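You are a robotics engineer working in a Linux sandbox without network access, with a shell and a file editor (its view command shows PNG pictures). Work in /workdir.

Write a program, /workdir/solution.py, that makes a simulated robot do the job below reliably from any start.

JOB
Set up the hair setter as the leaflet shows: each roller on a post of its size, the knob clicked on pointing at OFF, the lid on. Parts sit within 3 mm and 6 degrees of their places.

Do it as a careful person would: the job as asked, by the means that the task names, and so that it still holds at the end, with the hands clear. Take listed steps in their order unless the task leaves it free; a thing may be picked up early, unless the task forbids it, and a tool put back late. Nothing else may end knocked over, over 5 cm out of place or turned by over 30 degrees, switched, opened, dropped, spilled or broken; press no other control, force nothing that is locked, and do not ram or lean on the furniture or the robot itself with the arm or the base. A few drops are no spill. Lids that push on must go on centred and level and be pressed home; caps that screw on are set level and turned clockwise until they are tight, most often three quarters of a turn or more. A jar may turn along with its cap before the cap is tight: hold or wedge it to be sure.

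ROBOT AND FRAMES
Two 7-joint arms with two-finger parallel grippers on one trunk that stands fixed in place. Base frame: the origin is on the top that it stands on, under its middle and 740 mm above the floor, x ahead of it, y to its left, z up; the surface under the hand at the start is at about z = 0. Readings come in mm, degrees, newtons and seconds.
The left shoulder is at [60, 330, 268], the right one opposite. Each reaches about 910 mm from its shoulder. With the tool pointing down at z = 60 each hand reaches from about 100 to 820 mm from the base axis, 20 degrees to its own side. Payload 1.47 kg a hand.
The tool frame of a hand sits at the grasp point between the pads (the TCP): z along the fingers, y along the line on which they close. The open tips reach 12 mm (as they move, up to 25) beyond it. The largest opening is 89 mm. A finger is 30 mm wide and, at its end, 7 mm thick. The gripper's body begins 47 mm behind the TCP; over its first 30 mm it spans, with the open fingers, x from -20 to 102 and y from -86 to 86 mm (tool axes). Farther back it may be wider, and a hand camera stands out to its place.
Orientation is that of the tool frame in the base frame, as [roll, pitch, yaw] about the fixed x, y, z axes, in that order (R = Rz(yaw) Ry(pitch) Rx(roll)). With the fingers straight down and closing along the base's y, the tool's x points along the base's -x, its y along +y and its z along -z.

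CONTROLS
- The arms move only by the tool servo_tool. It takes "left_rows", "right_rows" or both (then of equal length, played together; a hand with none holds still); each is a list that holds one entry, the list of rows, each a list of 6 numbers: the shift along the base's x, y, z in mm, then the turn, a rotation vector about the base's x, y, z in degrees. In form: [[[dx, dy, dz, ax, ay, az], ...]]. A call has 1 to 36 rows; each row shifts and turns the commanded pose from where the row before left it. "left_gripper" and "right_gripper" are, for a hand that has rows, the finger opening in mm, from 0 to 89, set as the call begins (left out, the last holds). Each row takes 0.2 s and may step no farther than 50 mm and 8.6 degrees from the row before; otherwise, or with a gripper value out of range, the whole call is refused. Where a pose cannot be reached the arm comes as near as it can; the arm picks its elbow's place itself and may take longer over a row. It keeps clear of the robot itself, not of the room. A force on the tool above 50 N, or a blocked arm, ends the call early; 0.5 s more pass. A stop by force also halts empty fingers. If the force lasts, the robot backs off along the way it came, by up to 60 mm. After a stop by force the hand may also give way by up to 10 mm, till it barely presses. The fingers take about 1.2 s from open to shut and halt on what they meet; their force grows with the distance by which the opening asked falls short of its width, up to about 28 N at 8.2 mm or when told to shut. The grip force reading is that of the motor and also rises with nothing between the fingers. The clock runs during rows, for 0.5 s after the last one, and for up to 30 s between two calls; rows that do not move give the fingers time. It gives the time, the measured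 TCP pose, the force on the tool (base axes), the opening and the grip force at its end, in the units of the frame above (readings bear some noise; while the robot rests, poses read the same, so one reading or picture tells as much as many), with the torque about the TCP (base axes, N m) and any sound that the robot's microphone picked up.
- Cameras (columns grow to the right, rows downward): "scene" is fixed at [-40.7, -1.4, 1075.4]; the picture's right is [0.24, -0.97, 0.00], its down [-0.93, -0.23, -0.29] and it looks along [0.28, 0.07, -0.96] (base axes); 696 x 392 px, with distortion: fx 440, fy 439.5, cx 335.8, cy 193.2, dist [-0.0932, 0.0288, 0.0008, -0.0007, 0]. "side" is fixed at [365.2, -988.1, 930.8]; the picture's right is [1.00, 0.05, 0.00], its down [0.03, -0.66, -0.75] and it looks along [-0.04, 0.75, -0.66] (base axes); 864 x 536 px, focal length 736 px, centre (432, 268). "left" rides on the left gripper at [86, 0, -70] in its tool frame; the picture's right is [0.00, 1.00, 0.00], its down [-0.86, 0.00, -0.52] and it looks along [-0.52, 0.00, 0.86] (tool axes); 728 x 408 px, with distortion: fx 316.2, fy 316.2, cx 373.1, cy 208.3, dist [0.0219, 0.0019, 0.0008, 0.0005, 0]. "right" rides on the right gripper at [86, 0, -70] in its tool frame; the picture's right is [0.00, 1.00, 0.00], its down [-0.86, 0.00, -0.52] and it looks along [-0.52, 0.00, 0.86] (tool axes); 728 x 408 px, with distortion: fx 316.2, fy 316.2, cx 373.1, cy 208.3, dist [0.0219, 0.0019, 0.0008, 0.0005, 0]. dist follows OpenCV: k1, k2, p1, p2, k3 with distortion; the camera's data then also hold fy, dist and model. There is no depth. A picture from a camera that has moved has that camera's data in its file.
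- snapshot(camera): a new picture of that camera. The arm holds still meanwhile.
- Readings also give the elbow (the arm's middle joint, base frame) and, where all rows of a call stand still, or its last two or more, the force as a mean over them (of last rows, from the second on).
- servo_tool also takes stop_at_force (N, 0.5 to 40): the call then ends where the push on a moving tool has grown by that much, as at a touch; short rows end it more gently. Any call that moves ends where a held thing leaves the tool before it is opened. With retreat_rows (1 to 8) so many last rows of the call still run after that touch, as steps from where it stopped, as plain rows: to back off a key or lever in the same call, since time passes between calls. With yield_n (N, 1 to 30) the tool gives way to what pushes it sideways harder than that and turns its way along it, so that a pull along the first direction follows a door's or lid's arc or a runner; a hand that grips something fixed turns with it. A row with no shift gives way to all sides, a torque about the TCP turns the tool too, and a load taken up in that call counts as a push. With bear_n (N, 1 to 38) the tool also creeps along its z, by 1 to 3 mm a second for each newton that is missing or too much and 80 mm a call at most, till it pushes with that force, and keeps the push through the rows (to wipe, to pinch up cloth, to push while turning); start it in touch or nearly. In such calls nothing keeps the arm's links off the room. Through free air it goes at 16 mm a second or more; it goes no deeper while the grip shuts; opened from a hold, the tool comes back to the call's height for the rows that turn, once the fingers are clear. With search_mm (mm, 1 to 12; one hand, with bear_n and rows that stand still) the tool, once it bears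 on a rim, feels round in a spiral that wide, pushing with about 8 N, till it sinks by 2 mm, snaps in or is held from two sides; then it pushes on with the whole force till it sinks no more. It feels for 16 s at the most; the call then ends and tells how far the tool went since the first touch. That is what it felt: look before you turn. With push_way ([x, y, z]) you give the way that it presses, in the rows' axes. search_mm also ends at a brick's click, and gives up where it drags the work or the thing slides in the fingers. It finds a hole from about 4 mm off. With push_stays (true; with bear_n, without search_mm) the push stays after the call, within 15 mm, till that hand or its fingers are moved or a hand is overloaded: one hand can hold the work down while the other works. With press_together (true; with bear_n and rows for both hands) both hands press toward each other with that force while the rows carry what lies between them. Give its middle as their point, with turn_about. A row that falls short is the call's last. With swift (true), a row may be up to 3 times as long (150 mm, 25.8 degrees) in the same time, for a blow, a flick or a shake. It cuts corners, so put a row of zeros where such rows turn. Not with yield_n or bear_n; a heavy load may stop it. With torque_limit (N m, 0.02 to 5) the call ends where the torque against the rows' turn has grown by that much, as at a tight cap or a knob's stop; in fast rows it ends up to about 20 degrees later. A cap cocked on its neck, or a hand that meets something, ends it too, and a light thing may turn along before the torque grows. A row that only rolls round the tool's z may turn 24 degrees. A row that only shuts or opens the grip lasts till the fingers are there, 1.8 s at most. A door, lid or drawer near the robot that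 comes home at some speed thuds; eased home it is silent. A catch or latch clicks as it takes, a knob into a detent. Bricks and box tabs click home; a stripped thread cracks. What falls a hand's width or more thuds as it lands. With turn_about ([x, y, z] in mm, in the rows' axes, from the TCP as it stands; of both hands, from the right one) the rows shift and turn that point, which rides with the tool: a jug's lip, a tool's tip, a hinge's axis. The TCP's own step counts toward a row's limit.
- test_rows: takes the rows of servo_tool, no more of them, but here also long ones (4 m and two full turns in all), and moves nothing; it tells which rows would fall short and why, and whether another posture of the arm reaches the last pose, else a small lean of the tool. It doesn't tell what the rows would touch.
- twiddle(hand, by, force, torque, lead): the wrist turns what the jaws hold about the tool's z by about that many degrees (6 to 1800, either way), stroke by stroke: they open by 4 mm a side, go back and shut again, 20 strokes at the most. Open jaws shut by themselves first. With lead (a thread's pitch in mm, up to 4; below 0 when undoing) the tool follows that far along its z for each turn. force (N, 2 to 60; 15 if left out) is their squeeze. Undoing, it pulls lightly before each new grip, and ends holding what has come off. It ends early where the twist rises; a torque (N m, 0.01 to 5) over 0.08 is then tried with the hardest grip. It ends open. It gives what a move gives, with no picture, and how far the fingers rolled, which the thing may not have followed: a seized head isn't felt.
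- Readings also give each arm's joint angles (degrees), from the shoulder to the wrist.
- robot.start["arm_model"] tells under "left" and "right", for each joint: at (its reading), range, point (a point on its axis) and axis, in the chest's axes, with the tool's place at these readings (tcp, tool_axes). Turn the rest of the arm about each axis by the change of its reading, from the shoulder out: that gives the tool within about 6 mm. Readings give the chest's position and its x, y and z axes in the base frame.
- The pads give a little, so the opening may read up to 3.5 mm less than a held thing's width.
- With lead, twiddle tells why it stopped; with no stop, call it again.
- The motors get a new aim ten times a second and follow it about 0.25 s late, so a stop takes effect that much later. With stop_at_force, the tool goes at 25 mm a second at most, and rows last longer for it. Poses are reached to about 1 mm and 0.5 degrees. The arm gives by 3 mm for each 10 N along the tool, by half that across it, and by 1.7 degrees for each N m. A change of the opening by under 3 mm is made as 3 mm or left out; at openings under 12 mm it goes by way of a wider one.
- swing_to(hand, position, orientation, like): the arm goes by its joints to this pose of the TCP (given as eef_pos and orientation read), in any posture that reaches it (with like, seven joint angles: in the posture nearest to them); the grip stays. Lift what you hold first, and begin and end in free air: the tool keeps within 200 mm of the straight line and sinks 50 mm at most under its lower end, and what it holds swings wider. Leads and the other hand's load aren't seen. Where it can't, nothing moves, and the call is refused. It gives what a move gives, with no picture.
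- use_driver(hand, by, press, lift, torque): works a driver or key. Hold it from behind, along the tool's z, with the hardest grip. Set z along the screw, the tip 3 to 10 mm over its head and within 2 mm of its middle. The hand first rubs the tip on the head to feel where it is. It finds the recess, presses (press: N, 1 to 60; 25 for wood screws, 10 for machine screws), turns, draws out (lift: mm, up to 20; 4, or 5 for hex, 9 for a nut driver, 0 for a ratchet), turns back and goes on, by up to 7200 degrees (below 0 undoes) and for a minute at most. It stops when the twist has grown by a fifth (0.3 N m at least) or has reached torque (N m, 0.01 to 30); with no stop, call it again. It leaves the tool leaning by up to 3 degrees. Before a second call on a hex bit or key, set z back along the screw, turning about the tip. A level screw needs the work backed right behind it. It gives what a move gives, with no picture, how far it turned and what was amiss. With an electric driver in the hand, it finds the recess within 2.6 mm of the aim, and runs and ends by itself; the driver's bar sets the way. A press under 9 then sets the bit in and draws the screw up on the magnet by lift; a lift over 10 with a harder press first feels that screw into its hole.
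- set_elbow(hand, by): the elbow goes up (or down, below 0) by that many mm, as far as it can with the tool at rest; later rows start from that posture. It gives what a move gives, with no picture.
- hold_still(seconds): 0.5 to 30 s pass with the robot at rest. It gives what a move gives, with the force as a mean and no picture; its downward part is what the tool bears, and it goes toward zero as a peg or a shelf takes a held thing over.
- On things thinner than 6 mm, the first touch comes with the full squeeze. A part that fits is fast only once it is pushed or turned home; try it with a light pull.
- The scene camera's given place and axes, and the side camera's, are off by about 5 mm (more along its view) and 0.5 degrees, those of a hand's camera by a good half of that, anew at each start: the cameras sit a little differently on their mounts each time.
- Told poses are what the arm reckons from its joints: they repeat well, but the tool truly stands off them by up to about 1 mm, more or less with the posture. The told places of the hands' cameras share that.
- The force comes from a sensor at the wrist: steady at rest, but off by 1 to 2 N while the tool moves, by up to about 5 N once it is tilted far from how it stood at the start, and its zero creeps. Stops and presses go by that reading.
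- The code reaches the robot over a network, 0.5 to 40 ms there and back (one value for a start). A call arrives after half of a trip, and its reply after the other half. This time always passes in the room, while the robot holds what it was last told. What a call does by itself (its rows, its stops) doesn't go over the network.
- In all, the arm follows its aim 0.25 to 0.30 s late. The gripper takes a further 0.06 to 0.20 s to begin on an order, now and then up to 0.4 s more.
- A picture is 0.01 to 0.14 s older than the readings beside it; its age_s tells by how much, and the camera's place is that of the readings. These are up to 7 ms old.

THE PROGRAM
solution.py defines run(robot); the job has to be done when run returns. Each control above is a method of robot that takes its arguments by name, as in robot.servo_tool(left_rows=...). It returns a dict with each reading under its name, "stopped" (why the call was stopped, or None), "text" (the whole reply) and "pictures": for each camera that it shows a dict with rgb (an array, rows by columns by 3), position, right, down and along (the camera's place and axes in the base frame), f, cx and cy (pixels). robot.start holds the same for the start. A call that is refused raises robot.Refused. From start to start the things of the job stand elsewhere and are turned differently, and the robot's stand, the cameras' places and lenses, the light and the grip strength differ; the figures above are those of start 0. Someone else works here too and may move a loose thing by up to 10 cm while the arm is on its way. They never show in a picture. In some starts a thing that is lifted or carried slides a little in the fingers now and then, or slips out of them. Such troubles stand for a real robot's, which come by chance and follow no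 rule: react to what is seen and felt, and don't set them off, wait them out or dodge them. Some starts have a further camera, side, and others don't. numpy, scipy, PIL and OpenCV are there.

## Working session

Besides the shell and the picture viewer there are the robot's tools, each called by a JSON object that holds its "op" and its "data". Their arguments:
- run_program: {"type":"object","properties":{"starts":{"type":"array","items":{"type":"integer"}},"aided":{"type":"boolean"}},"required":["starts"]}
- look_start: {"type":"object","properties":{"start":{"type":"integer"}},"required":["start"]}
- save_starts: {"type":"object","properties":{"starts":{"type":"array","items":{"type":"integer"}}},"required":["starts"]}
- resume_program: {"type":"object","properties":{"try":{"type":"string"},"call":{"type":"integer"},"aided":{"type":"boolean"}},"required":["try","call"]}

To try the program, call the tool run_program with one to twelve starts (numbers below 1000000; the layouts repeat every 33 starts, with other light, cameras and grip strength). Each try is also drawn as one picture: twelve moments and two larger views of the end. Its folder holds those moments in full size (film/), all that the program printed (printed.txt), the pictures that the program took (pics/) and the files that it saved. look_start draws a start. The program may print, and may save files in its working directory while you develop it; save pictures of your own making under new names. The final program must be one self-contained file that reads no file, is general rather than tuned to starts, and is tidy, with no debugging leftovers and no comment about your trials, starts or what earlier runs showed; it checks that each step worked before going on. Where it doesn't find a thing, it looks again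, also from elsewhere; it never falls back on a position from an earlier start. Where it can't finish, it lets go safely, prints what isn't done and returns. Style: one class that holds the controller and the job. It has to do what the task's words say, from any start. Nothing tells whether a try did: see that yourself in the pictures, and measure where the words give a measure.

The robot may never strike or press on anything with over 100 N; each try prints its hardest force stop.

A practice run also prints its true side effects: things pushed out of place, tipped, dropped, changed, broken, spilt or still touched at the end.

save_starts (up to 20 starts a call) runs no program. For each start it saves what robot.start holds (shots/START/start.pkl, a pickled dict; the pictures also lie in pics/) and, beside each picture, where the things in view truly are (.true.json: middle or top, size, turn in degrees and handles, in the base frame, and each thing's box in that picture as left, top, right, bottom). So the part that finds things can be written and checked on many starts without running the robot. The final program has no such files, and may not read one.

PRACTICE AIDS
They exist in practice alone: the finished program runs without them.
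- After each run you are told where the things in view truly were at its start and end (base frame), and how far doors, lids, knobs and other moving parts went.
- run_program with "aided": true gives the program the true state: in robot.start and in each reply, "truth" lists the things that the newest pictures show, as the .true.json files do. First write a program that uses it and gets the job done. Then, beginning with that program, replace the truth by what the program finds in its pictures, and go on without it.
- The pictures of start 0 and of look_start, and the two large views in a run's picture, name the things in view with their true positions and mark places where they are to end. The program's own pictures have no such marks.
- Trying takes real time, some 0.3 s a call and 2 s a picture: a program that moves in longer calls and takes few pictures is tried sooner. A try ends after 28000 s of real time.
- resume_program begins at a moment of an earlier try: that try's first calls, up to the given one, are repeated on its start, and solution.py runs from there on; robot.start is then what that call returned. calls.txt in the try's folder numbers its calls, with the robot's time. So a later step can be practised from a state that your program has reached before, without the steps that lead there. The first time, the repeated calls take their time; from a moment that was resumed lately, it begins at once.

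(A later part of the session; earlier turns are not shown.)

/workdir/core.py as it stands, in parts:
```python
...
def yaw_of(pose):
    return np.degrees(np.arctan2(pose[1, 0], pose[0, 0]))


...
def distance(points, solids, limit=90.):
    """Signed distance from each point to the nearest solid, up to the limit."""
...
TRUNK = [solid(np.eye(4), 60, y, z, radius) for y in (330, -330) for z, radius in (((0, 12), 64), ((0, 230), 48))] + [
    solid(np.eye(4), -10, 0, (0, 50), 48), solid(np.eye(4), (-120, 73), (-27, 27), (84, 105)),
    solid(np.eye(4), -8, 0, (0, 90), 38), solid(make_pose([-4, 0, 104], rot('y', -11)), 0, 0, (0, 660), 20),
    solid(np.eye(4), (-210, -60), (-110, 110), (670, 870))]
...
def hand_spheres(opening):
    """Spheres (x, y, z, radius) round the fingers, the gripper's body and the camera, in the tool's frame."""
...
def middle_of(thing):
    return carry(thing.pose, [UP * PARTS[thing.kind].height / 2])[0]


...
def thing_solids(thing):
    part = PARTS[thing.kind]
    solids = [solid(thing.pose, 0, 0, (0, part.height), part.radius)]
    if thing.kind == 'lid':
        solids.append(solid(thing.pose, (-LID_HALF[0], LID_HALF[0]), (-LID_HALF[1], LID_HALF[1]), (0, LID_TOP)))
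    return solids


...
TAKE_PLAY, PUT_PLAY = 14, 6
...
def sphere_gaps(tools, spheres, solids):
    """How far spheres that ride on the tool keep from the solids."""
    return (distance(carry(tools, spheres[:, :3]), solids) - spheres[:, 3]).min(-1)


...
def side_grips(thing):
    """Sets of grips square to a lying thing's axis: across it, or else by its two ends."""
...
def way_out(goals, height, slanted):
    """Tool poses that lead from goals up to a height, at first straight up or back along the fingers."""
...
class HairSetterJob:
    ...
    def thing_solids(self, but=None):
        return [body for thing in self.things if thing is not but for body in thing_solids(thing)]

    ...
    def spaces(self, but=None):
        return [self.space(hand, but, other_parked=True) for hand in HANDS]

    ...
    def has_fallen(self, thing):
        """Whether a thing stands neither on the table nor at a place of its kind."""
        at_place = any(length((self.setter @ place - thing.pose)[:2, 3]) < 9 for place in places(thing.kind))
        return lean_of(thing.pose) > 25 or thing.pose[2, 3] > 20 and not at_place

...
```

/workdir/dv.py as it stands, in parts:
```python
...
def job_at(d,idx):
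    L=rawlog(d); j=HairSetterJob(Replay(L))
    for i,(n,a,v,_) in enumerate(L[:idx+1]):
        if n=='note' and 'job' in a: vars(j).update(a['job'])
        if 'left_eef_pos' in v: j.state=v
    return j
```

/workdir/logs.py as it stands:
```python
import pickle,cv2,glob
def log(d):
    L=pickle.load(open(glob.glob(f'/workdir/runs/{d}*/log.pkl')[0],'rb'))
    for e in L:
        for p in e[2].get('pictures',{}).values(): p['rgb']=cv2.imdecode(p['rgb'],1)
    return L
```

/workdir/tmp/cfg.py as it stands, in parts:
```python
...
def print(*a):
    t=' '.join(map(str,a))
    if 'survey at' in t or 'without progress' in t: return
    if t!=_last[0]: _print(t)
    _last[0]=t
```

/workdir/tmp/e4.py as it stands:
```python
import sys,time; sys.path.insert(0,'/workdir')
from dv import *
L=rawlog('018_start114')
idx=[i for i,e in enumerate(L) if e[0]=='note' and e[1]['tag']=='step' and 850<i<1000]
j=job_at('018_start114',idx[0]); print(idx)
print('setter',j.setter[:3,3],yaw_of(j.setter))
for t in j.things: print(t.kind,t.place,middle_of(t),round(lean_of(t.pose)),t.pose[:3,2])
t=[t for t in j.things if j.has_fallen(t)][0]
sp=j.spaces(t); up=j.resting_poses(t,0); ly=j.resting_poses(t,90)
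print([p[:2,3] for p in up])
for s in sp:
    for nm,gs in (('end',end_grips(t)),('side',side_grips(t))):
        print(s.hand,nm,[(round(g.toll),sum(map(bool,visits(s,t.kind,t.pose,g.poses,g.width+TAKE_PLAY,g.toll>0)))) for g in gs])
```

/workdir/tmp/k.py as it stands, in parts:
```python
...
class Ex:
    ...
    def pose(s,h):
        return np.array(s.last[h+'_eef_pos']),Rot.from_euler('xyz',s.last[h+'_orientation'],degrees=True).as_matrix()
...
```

```bash
cd /workdir; cat >> tmp/e4.py <<'E'
for b in j.room: print(b.pose[:3,3],round(yaw_of(b.pose)),b.half, distance(middle_of(t)[None]+[[0,0,0],[0,0,200]],[b],500))
print(j.table.pose[:3,3],j.table.half)
for i,e in enumerate(L):
    if e[0]=='note' and 'job' in e[1] and len(e[1]['job']['room'])>2:
        b=e[1]['job']['room'][2]; k=(tuple(b.pose[:3,3].round()),round(yaw_of(b.pose)))
        if k!=globals().get('last'): print(i,e[1]['tag'],k)
        last=k
E
python tmp/e4.py | tail -22; cat src/c_vision.py
```

```text
medium 3 [253.55  33.68  73.53] 0 [0. 0. 1.]
medium 1 [236.52 -56.73  73.5 ] 0 [0. 0. 1.]
medium 0 [ 228.01 -101.94   73.49] 0 [0. 0. 1.]
medium 2 [245.04 -11.53  73.51] 0 [0. 0. 1.]
small 0 [ 269.28 -109.71   73.54] 0 [0. 0. 1.]
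small 2 [286.31 -19.3   73.57] 0 [0. 0. 1.]
small 3 [294.82  25.9   73.58] 0 [0. 0. 1.]
holder None [447.31 -60.42  21.  ] 0 [0. 0. 1.]
lid None [ 339.23 -356.66   47.48] 0 [ 0. -0.  1.]
knob None [ 105.19 -207.05    9.  ] 0 [-0. -0.  1.]
small None [218.41 180.59  10.47] 90 [-0.63  0.77 -0.  ]
[array([340., 280.]), array([ 500., -220.]), array([280., 420.]), array([440., 440.]), array([440.,  60.])]
left end [(50, 0), (35, 0), (35, 0), (20, 0), (20, 0), (5, 0), (5, 0), (10, 0), (10, 0)]
left side [(0, 0), (2, 0), (2, 0), (5, 0), (5, 0), (0, 0), (2, 0), (2, 0), (5, 0), (5, 0), (10, 0), (12, 0), (12, 0), (15, 0), (15, 0), (10, 0), (12, 0), (12, 0), (15, 0), (15, 0)]
right end [(50, 0), (35, 0), (35, 0), (20, 0), (20, 0), (5, 0), (5, 0), (10, 0), (10, 0)]
right side [(0, 0), (2, 0), (2, 0), (5, 0), (5, 0), (0, 0), (2, 0), (2, 0), (5, 0), (5, 0), (10, 0), (12, 0), (12, 0), (15, 0), (15, 0), (10, 0), (12, 0), (12, 0), (15, 0), (15, 0)]
[782.12  -5.83 725.  ] 0 [ 100. 2000.  750.] [465.32 465.32]
[326.02 789.15 725.  ] 0 [2000.   80.  750.] [500 500]
[640.86 126.03 126.94] -2 [ 25. 222. 159.] [325.65 386.71]
[709.85 123.02 110.  ] -2 [ 40. 222. 110.] [453.48 453.48]
[319.12  -1.79 -25.  ] [363.01 670.97  25.  ]
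30 step ((np.float64(641.0), np.float64(126.0), np.float64(127.0)), -2)
# ---------------------------------------------------------------- pictures

# Hues as log(red / green) and log(blue / green), less those of the table top.
HUES = {'purple': (.40, .62), 'pink': (.54, .30), 'teal': (-.55, .15), 'yellow': (.24, -.32), 'brown': (.33, -.01)}
MAP_X, MAP_Y = (-100, 900), (-1050, 1050)


def camera_pose(picture):
    axes = np.array([picture[way] for way in ('right', 'down', 'along')], float).T
    return make_pose(picture['position'], Rotation.from_matrix(axes).as_matrix())


def make_view(picture):
    """A picture with its camera's data. Its layers are the two hues and the log of the brightness."""
    red, green, blue = cv2.split(np.log(cv2.GaussianBlur(picture['rgb'].astype(np.float32), (0, 0), .6) + 4))
    lens = np.array([[picture['f'], 0, picture['cx']], [0, picture.get('fy', picture['f']), picture['cy']], [0, 0, 1]])
    return Record(pose=camera_pose(picture), lens=lens, rgb=picture['rgb'],
                  distortion=np.array(picture.get('dist', np.zeros(5)), float),
                  layers=cv2.merge([red - green, blue - green, (red + green + blue) / 3]),
                  free=np.ones(red.shape, np.float32))


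def project(view, points, pose=None):
    """Pixels of points; those that lie far outside the camera's field get a pixel far outside the picture."""
    pose = view.pose if pose is None else pose
    local = (points - pose[:3, 3]) @ pose[:3, :3]
    x, y = np.moveaxis(local[..., :2] / np.maximum(local[..., 2:], 1e-3), -1, 0)
    k1, k2, p1, p2, k3 = view.distortion
    r = np.minimum(x * x + y * y, 4)
    gain = 1 + r * (k1 + r * (k2 + r * k3))
    bent = np.stack([x * gain + 2 * p1 * x * y + p2 * (r + 2 * x * x),
                     y * gain + 2 * p2 * x * y + p1 * (r + 2 * y * y)], -1)
    return np.where(r[..., None] < 4, bent * view.lens.diagonal()[:2] + view.lens[:2, 2], -9999)


def sample(image, pixels):
    """The image's values at pixels (an array whose last axis holds column and row); zero outside it."""
    grid = pixels.astype(np.float32).reshape(-1, pixels.shape[-2], 2)
    return cv2.remap(image, grid, None, cv2.INTER_LINEAR).reshape(pixels.shape[:-1] + image.shape[2:])


def hide(view, points):
    """Marks what the points' hull covers as not to be trusted."""
    pixels = project(view, points)
    pixels = pixels[pixels[:, 0] > -9999].round().astype(np.int32)
    if len(pixels) > 2:
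        cv2.fillConvexPoly(view.free, cv2.convexHull(pixels), 0)


def hide_spheres(view, middles, radii):
    for middle, radius in zip(middles, radii):
        sight = middle - view.pose[:3, 3]
        if length(sight) > 1.3 * radius:
            first = unit(np.cross(sight, view.pose[:3, 0]))
            ring = circle(radius / np.sqrt(1 - (radius / length(sight)) ** 2), 0, 16)
            hide(view, middle + ring @ np.array([first, np.cross(unit(sight), first), UP]))


def without(view, solids, margin):
    """A copy of the view in which the solids, grown by the margin, are hidden."""
    view = Record(**{**vars(view), 'free': view.free.copy()})
    for body in solids:
        corners = np.array(list(product((-1, 1), np.linspace(-1, 1, 5), np.linspace(-1, 1, 9))))
        hide(view, carry(body.pose, (corners[:, None] * (body.half + margin * UP)
                                     + circle(body.radius + margin, 0, 12)).reshape(-1, 3)))
    return view


def unmasked(view):
    return Record(**{**vars(view), 'free': np.ones_like(view.free)})


def ramp(value, low, high):
    return np.clip((value - low) / (high - low), 0, 1).astype(np.float32)


def table_tone(view):
    """The layers' values on the table top: the commonest hue between the arms."""
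    pixels = project(view, ground((60, 460), (-390, 390), 8, 0))
    tones = sample(cv2.blur(view.layers, (3, 3)), pixels)[sample(view.free, pixels) > .99]
    if len(tones) < 300:
        raise RuntimeError('the table is not to be seen')
    alike = length(tones[::20, None, :2] - tones[:, :2]) < .03
    return np.median(tones[alike[alike.sum(1).argmax()]], 0)


def sort_colours(view, tone):
    """Sets, for each colour, how much each pixel looks like it (0 to 1)."""
    smooth = cv2.GaussianBlur(view.layers, (0, 0), 1)
    table = (length(smooth[..., :2] - tone[:2]) < .045) & (view.free > 0)
    if table.mean() > .04:
        tone = np.median(smooth[table], 0)
    view.layers = view.layers - tone.astype(np.float32)
    hue, light = view.layers[..., :2], view.layers[..., 2]
    green = np.exp(light - hue.sum(-1) / 3)
    red, blue = green * np.exp(np.moveaxis(hue, -1, 0))
    view.channels = cv2.merge([red - green, blue - green, (red + green + blue) / 3])
    view.colours = {}
    for name, typical in HUES.items():
        way = unit(np.array(typical))
        along, off = hue @ way, np.abs(hue @ [-way[1], way[0]])
        view.colours[name] = ramp(along / np.hypot(*typical), .4, .65) * ramp(np.arctan2(off, along), .36, .2)
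    view.colours['brown'] *= ramp(light, .3, .05)
    soft = smooth[..., :2] - tone[:2]
    view.colours['table'] = ramp(length(soft), .15, .1) * ramp(soft[..., 0], .085, .05)
    view.colours['tint'] = ramp(length(soft - (.08, .035)), .075, .05) * ramp(light, .4, .25)
    view.colours['dull'] = ramp(hue[..., 0], .1, .17) * ramp(np.abs(hue[..., 1] - .03), .2, .13)
    view.colours['cream'] = ramp(length(soft - (.15, .03)), .09, .05) * ramp(light, -.2, .1)
    view.colours['white'] = ramp(length(soft - (.13, .11)), .09, .05) * ramp(light, -.1, .2)


def ground(xs, ys, cell, z):
    """A level grid of points."""
    x, y = np.meshgrid(np.arange(*xs, cell), np.arange(*ys, cell), indexing='ij')
    return np.stack([x, y, np.full(x.shape, float(z))], -1)


def colour_map(views, points, colours):
    """How much of each colour the views show at these points, and how many views show them."""
    total, seen = 0, 0
    for view in views:
        pixels = project(view, points)
        free = sample(view.free, pixels)
        total = total + np.stack([sample(view.colours[name], pixels) * free for name in colours])
        seen = seen + free
    return total / np.maximum(seen, 1e-3), seen


def best_match(views, table, z, colours, pattern, reach, yaws, cell=5):
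    """The level pose on the table at which a pattern of weights for the colours fits best, and how well (0 to 1)."""
    points = ground(MAP_X, MAP_Y, cell, z)
    maps, _ = colour_map(views, points, colours)
    inside = on_top(table, points, 40)
    patch = ground((-reach, reach + 1), (-reach, reach + 1), cell, 0)
    best, best_score = None, -np.inf
    for yaw in yaws:
        x, y, _ = np.moveaxis(patch @ rot('z', yaw), -1, 0)
        weights = np.array(pattern(x, y), np.float32)
        score = inside * sum(cv2.filter2D(layer, -1, weight, borderType=cv2.BORDER_CONSTANT)
                             for layer, weight in zip(maps, weights)) / weights.max(0).sum()
        if score.max() > best_score:
            at = np.unravel_index(score.argmax(), score.shape)
            best, best_score = make_pose(points[at] * [1, 1, 0], rot('z', yaw)), score.max()
    return best, best_score


def on_top(table, points, margin):
    """Whether the points lie over the table, so far from its edge."""
    return (np.abs(carry(np.linalg.inv(table.pose), points)[..., :2]) < table.half[:2] - margin).all(-1)


def find_setter(views, table):
    def pattern(x, y):
        plate = (np.abs(x) < PLATE_HALF[0]) & (np.abs(y) < PLATE_HALF[1])
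        body = (np.abs(x - 38) < 141) & (np.abs(y) < 85)
        around = (np.abs(x - 38) < 156) & (np.abs(y) < 100) & ~body
        deck = body & ~plate
        return .4 * plate - .6 * deck, 1. * deck - .7 * plate - .7 * around, .7 * around - body
    return best_match(views, table, DECK, ('brown', 'cream', 'table'), pattern, 220, np.arange(0, 360, 3))[0]


def find_leaflet(views, table):
    """The leaflet's solids; none if it isn't seen."""
    def pattern(x, y):
        sheet = (x > 0) & (x < 25) & (np.abs(y) < 210)
        around = (x > -25) & (x < 15) & (np.abs(y) < 245) & ~sheet
        return 1. * sheet - around, .5 * around - sheet
    pose, score = best_match(views, table, 0, ('white', 'table'), pattern, 250, np.arange(-40, 41, 1.5))
    return leaflet_solids(pose) if score > .4 else []


def find_table(views):
    """The table top as a solid."""
    points = ground(MAP_X, MAP_Y, 5, 0)
    shown = np.max([colour_map([view], points, ('table',))[0][0] for view in views], 0)
    top = cv2.morphologyEx((cv2.blur(shown, (3, 3)) > .7).astype(np.uint8), cv2.MORPH_OPEN, np.ones((5, 5)))
    _, labels, stats, _ = cv2.connectedComponentsWithStats(top)
    cells = points[(labels > 0) & (stats[labels, cv2.CC_STAT_AREA] > 2000)]
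    boxes = [(np.percentile(cells @ rot('z', yaw), (.2, 99.8), axis=0), yaw) for yaw in np.arange(-25, 25, .5)]
    box, yaw = min(boxes, key=lambda entry: np.ptp(entry[0][:, 0]) * np.ptp(entry[0][:, 1]))
    return solid(make_pose(axes=rot('z', yaw)), box[:, 0], box[:, 1], (-50, 0))


def far_colour(kind):
    """From afar, a small brown thing shows only as dull."""
    return {'brown': 'dull'}.get(PARTS[kind].colour, PARTS[kind].colour)


def find_standing(views, kind, table, solids, count):
    """The poses of up to so many upright things of a kind on the table, beside the solids."""
    if not count:
        return []
    part, cell = PARTS[kind], 4
    heights = np.linspace(LID_TOP + 4 if kind == 'lid' else 4, part.height - 2, 4)
    (own, bare, tint), seen = (np.mean(layers, 0) for layers in zip(*[
        colour_map(views, ground(MAP_X, MAP_Y, cell, z), (far_colour(kind), 'table', 'tint')) for z in heights]))
    far = length(ground((-68, 69), (-68, 69), cell, 0))

    def mean(layer, inner, outer):
        weights = ramp(far, inner - 3, inner) * ramp(far, outer + 2, outer - 2)
        return cv2.filter2D(layer, -1, weights / weights.sum())
    score = mean(own - bare, 0, part.radius) - .7 * mean(own, part.radius + 8, part.radius + 16)
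    if kind == 'lid':
        score = .7 * score + .5 * mean(tint, 25, 66)
    points = ground(MAP_X, MAP_Y, cell, 0)
    score[~on_top(table, points, 5) | (seen < .5) | (distance(points + 20 * UP, solids[:1]) < 0)] = -1
    found = []
    while len(found) < count and score.max() > (.2 if kind == 'holder' else .4):
        point = points[np.unravel_index(score.argmax(), score.shape)]
        found.append(make_pose(point))
        score[length(points - point) < 2 * part.radius + 4] = -1
    return found


def colour_spot(views, kind, table, near=None):
    """The spot over the table, or near a point, at which the views agree best on a kind's colour; or None."""
    xs, ys = (MAP_X, MAP_Y) if near is None else near[:2, None] + (-90, 90)
    colour = far_colour(kind) if near is None else PARTS[kind].colour
    points = np.stack([ground(xs, ys, 4, z) for z in range(6, 125, 9)])
    votes = []
    for layer in points:
        (own, bare), seen = colour_map(views, layer, (colour, 'table'))
        votes.append(cv2.GaussianBlur((1.3 * own - .7 * bare - .3) * seen, (0, 0), 1.2))
    votes = np.array(votes) * on_top(table, points, 0) * (1 - points[..., 2] / 600)
    if votes.max() < .5:
        return None
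    peak = points[np.unravel_index(votes.argmax(), votes.shape)]
    near = (length(points - peak) < max(PARTS[kind].height - 10, 30)) & (votes > .6 * votes.max())
    return points[near].mean(0)
```

```bash
cd /workdir; cat > tmp/e5.py <<'E'
import sys,time; sys.path.insert(0,'/workdir')
from dv import *
j=job_at('018_start114',870)
t=[t for t in j.things if j.has_fallen(t)][0]; print(t.pose, np.linalg.det(t.pose))
s=j.spaces(t)[0]; g=next(side_grips(t)); sph=hand_spheres(g.width+TAKE_PLAY)
print(sphere_gaps(g.poses, sph, thing_solids(Record(kind=t.kind, pose=np.eye(4)))))
paths=way_out(t.pose@g.poses,200,False)
print(paths[:,0,2,2]); print(sphere_gaps(paths,sph,s.solids+TRUNK).min(-1))
for b in s.solids: print(b.pose[:3,3],b.half,sphere_gaps(paths[0],sph,[b]).min())
E
python tmp/e5.py | head -24; cat src/d_fit.py
```

```text
[[  0.    -0.77  -0.63 238.06]
 [ -0.    -0.63   0.77 156.62]
 [ -1.    -0.    -0.    10.48]
 [  0.     0.     0.     1.  ]] 1.000000000000001
[6.63 6.63 6.63 6.63 6.63 6.63 6.63 6.63 6.63 6.63 6.63 6.63 6.63 6.63 6.63 6.63 6.63 6.63 6.63 6.63 6.63 6.63 6.63 6.63]
[-1.   -0.97 -0.87 -0.71 -0.5  -0.26 -0.    0.26  0.5   0.71  0.87  0.97  1.    0.97  0.87  0.71  0.5   0.26  0.   -0.26 -0.5  -0.71 -0.87 -0.97]
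[ -3.15  -1.53  -6.07 -10.05 -17.27 -38.89 -58.03 -88.57 -93.13 -93.51 -90.1  -88.73 -88.5  -88.73 -90.1  -93.51 -93.13 -88.57 -58.03 -38.89 -28.58 -14.32 -13.41  -9.48]
[  0.   0. -50.] [2000. 2000.   50.] 4.112071166526462
[782.12  -5.83 725.  ] [ 100. 2000.  750.] 46.0
[326.02 789.15 725.  ] [2000.   80.  750.] 46.0
[640.86 126.03 126.94] [ 25. 222. 159.] 46.0
[709.85 123.02 110.  ] [ 40. 222. 110.] 46.0
[244.98   4.26  21.51] [134.5  78.   21. ] -3.147536598130614
[302.88  95.62  27.59] [ 0.  0. 27.] 36.87927832919019
[224.27 110.43  24.99] [ 0.   0.  24.5] 16.457702868766354
[256.56  65.78  25.03] [ 1.5 78.7 24.5] 46.0
[ 219.14 -132.93   24.98] [ 1.5 78.7 24.5] 46.0
[161.99 -19.29  24.91] [99.6  1.5 24.5] 46.0
[313.72 -47.86  25.1 ] [99.6  1.5 24.5] 46.0
[181.82 -93.24  45.93] [ 0.   0.  45.5] 46.0
[190.33 -48.04  45.94] [ 0.   0.  45.5] 46.0
[198.84  -2.83  45.95] [ 0.   0.  45.5] 46.0
[207.36  42.37  45.97] [ 0.   0.  45.5] 46.0
[ 228.   -101.94   45.99] [ 0.   0.  45.5] 46.0
# ---------------------------------------------------------------- fitting shapes to edges
#
# An edge point is a row of twelve numbers: its place, the way along the edge, the way out of the shape, and the
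# weights of a view's three channels whose sum drops by about 1 on that way out.

ANY_CHANGE = (0, 0, 0)
RESTING, ANYHOW = (2, 2, .05, .05, .05, 4), (5, 5, 5, 10, 10, 10)


def edge_points(points, along, out, contrast):
    return np.concatenate(np.broadcast_arrays(points, along, out, np.array(contrast, float)), -1)


def line_edges(start, end, spacing, out, contrast):
    start, end = np.array(start, float), np.array(end, float)
    return edge_points(np.linspace(start, end, int(length(end - start) / spacing) + 2), end - start, out, contrast)


def ring_edges(radius, z, count, contrast, x=0., y=0.):
    out = circle(1, 0, count)
    return edge_points(circle(radius, z, count, x, y), np.cross(UP, out), out, contrast)


def frame_edges(half_x, half_y, z, spacing, contrast):
    points, out = rectangle(half_x, half_y, z, spacing)
    return edge_points(points, np.cross(UP, out), out, contrast)


def grazing_normals(eye, radius):
    """A circle's two normals at which the lines of sight from the eye graze it."""
    aside = np.arccos(min(1, radius / max(length(eye), 1e-6)))
    angles = np.arctan2(eye[1], eye[0]) + np.array([aside, -aside])
    return np.stack([np.cos(angles), np.sin(angles)], 1) if aside > .3 else []


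def cylinder_edges(eye, radius, low, high, contrast, spacing=3.):
    """The outline of an upright cylinder as the eye sees it."""
    found = []
    for z, end_shows in ((low, eye[2] < low), (high, eye[2] > high)):
        ring = ring_edges(radius, z, int(2 * np.pi * radius / spacing), contrast)
        found.append(ring[(ring[:, 6:8] @ eye[:2] > radius) != end_shows])
    for x, y in grazing_normals(eye[:2], radius):
        found.append(line_edges((radius * x, radius * y, low + 1), (radius * x, radius * y, high - 1), 1.5 * spacing,
                                (x, y, 0), contrast))
    return np.concatenate(found)


def box_edges(eye, low, high, rounding, contrast, spacing=6.):
    """The outline of a box with rounded edges as the eye sees it."""
    corners = np.array([low, high], float) + [[rounding], [-rounding]]
    found = []
    for axis, first, second in product(range(3), (0, 1), (0, 1)):
        across = [(axis + 1) % 3, (axis + 2) % 3]
        corner = corners[(first, second), across]
        for normal in grazing_normals(eye[across] - corner, rounding):
            if (normal * [first - .5, second - .5] >= 0).all():
                ends, out = corners + [[3], [-3]], np.zeros(3)
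                ends[:, across], out[across] = corner + rounding * normal, normal
                found.append(line_edges(*ends, spacing, out, contrast))
    return np.concatenate(found)


def in_sight(view, points, solids):
    """Whether no solid stands between the points and the camera."""
    ray = points[:, None] + unit(view.pose[:3, 3] - points)[:, None] * np.geomspace(4, 150, 26)[:, None]
    return (distance(ray, solids, 5) > np.linspace(0, 2, 26)).all(1)


def edge_responses(view, pose, shape, screens, reach):
    """Looks across each edge point of a shape in steps of half a pixel, up to the reach in pixels.

    Gives the drop at each step, and by how many pixels a shift and turn of the pose moves each point."""
    edges = shape(view, carry(np.linalg.inv(pose), [view.pose[:3, 3]])[0])
    edges = edges[in_sight(view, carry(pose, edges[:, :3]), screens)]
    if not len(edges):
        return np.zeros((0, 4 * reach + 1)), np.zeros((0, 6))
    sight = (carry(pose, edges[:, :3]) - view.pose[:3, 3]) @ pose[:3, :3]
    normal = unit(np.cross(edges[:, 3:6], sight))
    normal *= np.sign((normal * edges[:, 6:9]).sum(1))[:, None]
    pixel = length(sight)[:, None] / view.lens[0, 0]
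    steps = np.arange(-reach - 1, reach + 1.1, .5)[:, None]
    pixels = project(view, carry(pose, edges[:, None, :3] + (normal * pixel)[:, None] * steps))
    values, free = sample(view.channels, pixels), sample(view.free, pixels) > .99
    change, weights = values[:, :-4] - values[:, 4:], edges[:, None, 9:]
    drops = np.where(weights.any(-1), (change * weights).sum(-1), length(change * (8, 8, 3)) - .12)
    drops *= free[:, :-4] & free[:, 4:]
    shown = free[:, 2 * reach:2 * reach + 5].all(1)
    motion = np.stack([normal, np.radians(np.cross(edges[:, :3], normal))], 1) @ pose[:3, :3].T
    return drops[shown], (motion.reshape(-1, 6) / pixel)[shown]


def all_responses(views, pose, shape, screens, reach):
    return map(np.concatenate, zip(*[edge_responses(view, pose, shape, screens, reach) for view in views]))


def search_level(views, pose, shape, screens, shift, turn):
    """The pose, within a level shift and a turn about the vertical, whose edges fit best."""
    reach = 36
    drops, motion = all_responses(views, pose, shape, screens, reach)
    if not len(drops):
        return pose
    scores = cv2.blur(np.tanh(2 * drops).astype(np.float32), (3, 1))
    shifts = np.arange(-shift, shift + .1, 1.)
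    steps = np.array(list(product(shifts, shifts, [0], [0], [0], np.arange(-turn, turn + .1, .5))))
    columns = np.clip(np.rint(2 * (steps @ motion.T + reach)).astype(int), 0, 4 * reach)
    return nudged(pose, steps[scores[np.arange(len(scores)), columns].sum(1).argmax()])


def fit_shape(views, guess, shape, screens, spread):
    """Fits a shape's pose to the edges near it. The spread tells how far the guess may be off in its six ways.

    Gives the pose, the share and the count of edge points that fit, the merit (that count less the others), and the
    doubt in each of the six ways."""
    total, firmness = np.zeros(6), np.diag(1 / np.square(spread))
    for tolerance in (3, 2, 1.4, 1, .8):
        reach = int(2 * tolerance + 2)
        drops, motion = all_responses(views, nudged(guess, total), shape, screens, reach)
        before, here, after = drops[:, :-2], drops[:, 1:-1], drops[:, 2:]
        offsets = np.arange(.5 - reach, reach, .5) + (after - before) / np.maximum(2 * here - before - after, 1e-6) / 4
        strength = np.tanh(2 * here) * ((here >= before) & (here > after) & (here > .15))
        step, rows = np.zeros(6), np.arange(len(drops))
        for _ in range(4):
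            trust = strength / (1 + ((offsets - (motion @ step)[:, None]) / (1.5 * tolerance)) ** 2) ** 2
            best = trust.argmax(1)
            weighted = motion * trust[rows, best][:, None]
            normal = weighted.T @ motion + firmness
            step = np.linalg.solve(normal, weighted.T @ offsets[rows, best] - firmness @ total)
        total += step
    fits = (np.abs(offsets[rows, best] - motion @ step) < 1.2) & (strength[rows, best] > 0)
    return Record(pose=nudged(guess, total), share=fits.sum() / max(len(fits), 1), count=fits.sum(),
                  merit=2 * fits.sum() - len(fits), doubt=np.sqrt(np.linalg.inv(normal).diagonal()))


def setter_shape(view, eye):
    dark, bright = (0, 0, -5), (0, 0, 5)
    found = [frame_edges(*PLATE_HALF, DECK, 3, dark), box_edges(eye, BODY_LOW, BODY_HIGH, ROUNDING, (10, 0, 0)),
             ring_edges(RING_RADII[0], RING_TOP, 30, dark, *RING), frame_edges(*RIM_HALF, RIM, 9, dark),
             ring_edges(RING_RADII[1], RING_TOP, 30, bright, *RING),
             frame_edges(*np.add(RIM_HALF, WALL), RIM, 9, bright)]
    for k, (x, y, _) in enumerate(np.roll(circle(DIAL_RADIUS, 0, 8, *SHAFT)[::-1], 2, 0)[:7]):
        found.append(ring_edges(1.1 + .1 * k, DECK + .4, 8, dark, x, y))
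    for kind, column in product(ROLLERS, POST_COLUMNS):
        ring = ring_edges(PARTS[kind].post_flat, POST_TOP, 12, (-4, 8, 2), column, PARTS[kind].row)
        found.append(ring[(ring[:, 6:9] * unit(eye - ring[:, :3])).sum(1) < -.25])
    return np.concatenate(found)


def finger_shape(view, _):
    """The fingers' outline, in the frame of the hand's camera as it is told."""
    dark = (0, 0, -3)
    lines = [((15, 3, -1.1), (15, 6, -1.1), .5, (1, 0, 1)), ((16, 7, -2), (16, 7, -14), 1.3, (0, 1, 0)),
             ((-14.6, .1, -6), (-14.6, .1, -26), 1.5, (0, -1, 0)), ((-10, .1, -.9), (10, .1, -.9), 1.9, (0, -1, 1)),
             ((8, 13.9, -16), (8, 13.9, -26), 1.3, (0, 1, 0))]
    one = np.concatenate([line_edges(*line, dark) for line in lines])
    one[:, 1:3] += view.opening / 2, tip_reach(view.opening)
    both = np.concatenate([one, one * ([1, -1, 1] * 3 + [1, 1, 1])])
    tool = np.linalg.inv(view.pose) @ view.tool
    return edge_points(carry(tool, both[:, :3]), both[:, 3:6] @ tool[:3, :3].T, both[:, 6:9] @ tool[:3, :3].T, dark)


def thing_shape(kind, pose):
    """The outline of a thing in about this pose, and the marks on its top."""
    part, on_table = PARTS[kind], pose[2, 3] < 5
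    hue = np.r_[6 * unit(np.array(HUES[part.colour])), 0]
    radius, top = part.radius - {'knob': .6, 'holder': .1, 'lid': 1.2}.get(kind, .25), part.height - .2

    def shape(_, eye):
        outline = cylinder_edges(eye, radius, 1 if kind == 'holder' else 0, top, hue, 2.)
        brim = ring_edges(radius, top, 30, hue / 2 + (0, 0, 4))
        near = brim[:, 6:8] @ eye[:2] > radius
        marks = []
        if kind in ROLLERS:
            outline[outline[:, 5] != 0, :2] *= 1 - .5 / radius
            marks = [ring_edges(3, top + .3, 20, (0, 0, 2) - hue / 2), brim[near & (lean_of(pose) < 30)]]
        elif kind == 'holder':
            marks = [ring_edges(22, top, 40, (0, 0, -4))]
        elif kind == 'knob':
            outline[:, 9:] = np.where(outline[:, 2:3] < top, (4, 0, -3), (10, 0, -1))
            marks = [line_edges((2, y, top + .7), (13, y, top + .7), 1, (0, y, 0), (0, 0, 3)) for y in (1.6, -1.6)]
        else:
            box = box_edges(eye, (-LID_HALF[0], -LID_HALF[1], -.5), (*LID_HALF, LID_TOP), 1.5, (14, 4, -3), 4.)
            foot = ring_edges(14.2, LID_TOP + .7, 40, (6, 0, -2))
            outline = np.concatenate([box[on_table | (box[:, 2] > LID_TOP - 3)], foot[foot[:, 6:8] @ unit(eye[:2]) > .3],
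                                      ring_edges(radius, top, 30, (6, 0, -1))[~near]])
        if part.colour == 'brown' and not on_table:
            outline[:, 9:] = ANY_CHANGE
        return np.concatenate([outline] + (marks if eye[2] > top + 25 else []))
    return shape


def turned_to_mark(views, kind, pose):
    """Turns a knob's or holder's pose till its stripes lie on bright ones in the views."""
    if kind not in STRIPES:
        return pose
    z, width, stripes = STRIPES[kind]
    patch = [(x, y, 0) for y in (-width, 0, width) for x in range(-4, 5)]
    points = np.concatenate([carry(make_pose([x, y, z], rot('z', way)), patch) for x, y, way in stripes])
    poses, total = pose @ make_pose(axes=rot('z', np.arange(360))), np.zeros(360)
    for view in [view for view in views if (np.linalg.inv(pose) @ view.pose)[2, 3] > z]:
        pixels = project(view, carry(poses, points)).reshape(360, -1, 3, 9, 2)
        light = sample(view.channels, pixels)[..., 2]
        total += ((light[:, :, 1] - light[:, :, ::2].max(2)) * sample(view.free, pixels).min(2)).sum((1, 2))
    return poses[total.argmax()]


def fit_thing(views, kind, guess, screens, spread=RESTING):
    """Fits a thing near where it is thought to be."""
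    shape = thing_shape(kind, guess)
    guess = turned_to_mark(views, kind, search_level(views, guess, shape, screens, 9, 3 * (kind == 'lid')))
    fit = fit_shape(views, guess, shape, screens, spread)
    fit.pose = unrolled(turned_to_mark(views, kind, fit.pose) if kind == 'holder' else fit.pose)
    return fit


def best_fit(fits):
    return max(fits, key=lambda fit: fit.merit)


def dot_light(views, kind, pose):
    """How much brighter the middle of a roller's top shows than its brim. Its other end has a dark bore there."""
    part, total = PARTS[kind], 0
    rings = carry(pose, [circle(radius, part.height, 12) for radius in (1.5, part.radius - 2.5)])
    for view in [view for view in views if unit(view.pose[:3, 3] - rings[0, 0]) @ pose[:3, 2] > .15]:
        pixels = project(view, rings)
        middle, brim = np.median(sample(view.layers, pixels)[..., 2], 1)
        total += (middle - brim) * sample(view.free, pixels).min()
    return total


def fit_either_way(views, kind, guess, screens, spread=RESTING):
    """Fits a thing, with its ends swapped if its marks clearly say so."""
    fit = fit_thing(views, kind, guess, screens, spread)
    if kind == 'lid':
        return fit
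    other = fit_thing(views, kind, fit.pose @ flipped(kind), screens, spread)
    if kind in ROLLERS:
        return other if dot_light(views, kind, other.pose) > dot_light(views, kind, fit.pose) + .15 else fit
    return other if other.merit > fit.merit + 10 else fit


def fit_fallen(views, kind, spot, screens):
    """Fits a thing at a spot: as resting on the table in any way, or else as leaning anyhow."""
    def best(middle, stances, spread):
        fits = [fit_thing(views, kind, leaning_pose(kind, middle, *stance), screens, spread) for stance in stances]
        possible = [fit for fit in fits if distance(carry(fit.pose, thing_outline(kind)), screens + SURFACE).min() > -5]
        return fit_either_way(views, kind, best_fit(possible or fits).pose, screens, spread)
    fit = best(spot[:2], [(0, 0), (180, 0)] + [(90, yaw) for yaw in range(0, 360, 15)], RESTING)
    if is_sound(fit, .8):
        return fit
    free = best(spot, [(lean, yaw) for lean in range(0, 181, 18)
                       for yaw in np.linspace(0, 360, int(20 * np.sin(np.radians(lean))) + 2)[1:]], ANYHOW)
    return free if free.merit > fit.merit + .2 * free.count else fit


def fit_held(view, kind, held):
    """Fits a thing in the fingers, also where it has slid in them."""
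    shape, screens = thing_shape(kind, view.tool @ held), finger_solids(view.tool, view.opening)
    views = [without(unmasked(view), screens, 2)]
    fit = fit_shape(views, view.tool @ held, shape, screens, (.4, .4, .4, .3, .3, 2))
    if fit.share > .78:
        return fit
    pad = view.tool @ make_pose([0, 0, tip_reach(view.opening) - PAD])
    guesses = [pad @ make_pose([x, 0, z], rot('y', turn)) @ np.linalg.inv(pad) @ view.tool @ held
               for x, z, turn in product((0, -4, 4), (0, -4, 4, 8, 12), (0, -4, 4, -9, 9))]
    slid = max((fit_shape(views, guess, shape, screens, (2, 2, 2, 2, 2, 3)) for guess in guesses),
               key=lambda other: other.share)
    return slid if slid.share > fit.share + .12 else fit


def is_sound(fit, share=.6):
    return fit.share > share and fit.count > 25


def colour_share(views, kind, pose, screens):
    """How much of a thing's top shows its colour; None where it isn't in view."""
    part = PARTS[kind]
    points = carry(pose, circle(part.radius - (1.5 if kind == 'holder' else 5), part.height, 16))
    shown = seen = 0
    for view in views:
        pixels = project(view, points)
        free = sample(view.free, pixels) * in_sight(view, points, screens)
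        shown += sample(view.colours[part.colour], pixels) @ free
        seen += free.sum()
    return shown / seen if seen > 7 else None


def shows_at(views, kind, pose):
    return ((colour_share(views, kind, pose, []) or 0) > .6
            and any(is_sound(fit_thing([view], kind, pose, []), .75) for view in views))


def find_things(views, table, screens, counts):
    """Finds up to so many upright things of each kind on the table. Each is sure if its edges bear it out."""
    things, rest = [], [without(view, screens, 3) for view in views]
    for kind in ROLLERS + ('holder', 'lid', 'knob'):
        found = [Record(kind=kind, pose=pose, place=None)
                 for pose in find_standing(views if kind in ROLLERS else rest, kind, table, screens, counts[kind])]
        for thing in found if kind == 'lid' else []:
            thing.pose = best_fit(fit_shape(views, pose, thing_shape(kind, pose), screens, (4, 4, .05, .05, .05, 4))
                                  for pose in thing.pose @ make_pose(axes=rot('z', np.arange(0, 180, 6)))).pose
        rest = [without(view, [body for thing in found for body in thing_solids(thing)], 4) for view in rest]
        things += found
    for thing in things:
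        others = [body for other in things if other is not thing for body in thing_solids(other)]
        fits = [fit_thing([view], thing.kind, thing.pose, screens + others) for view in views]
        thing.sure = sum(fit.merit for fit in fits) >= .5 * sum(fit.count for fit in fits)
        if is_sound(best_fit(fits)):
            thing.pose = best_fit(fits).pose
    return things
```

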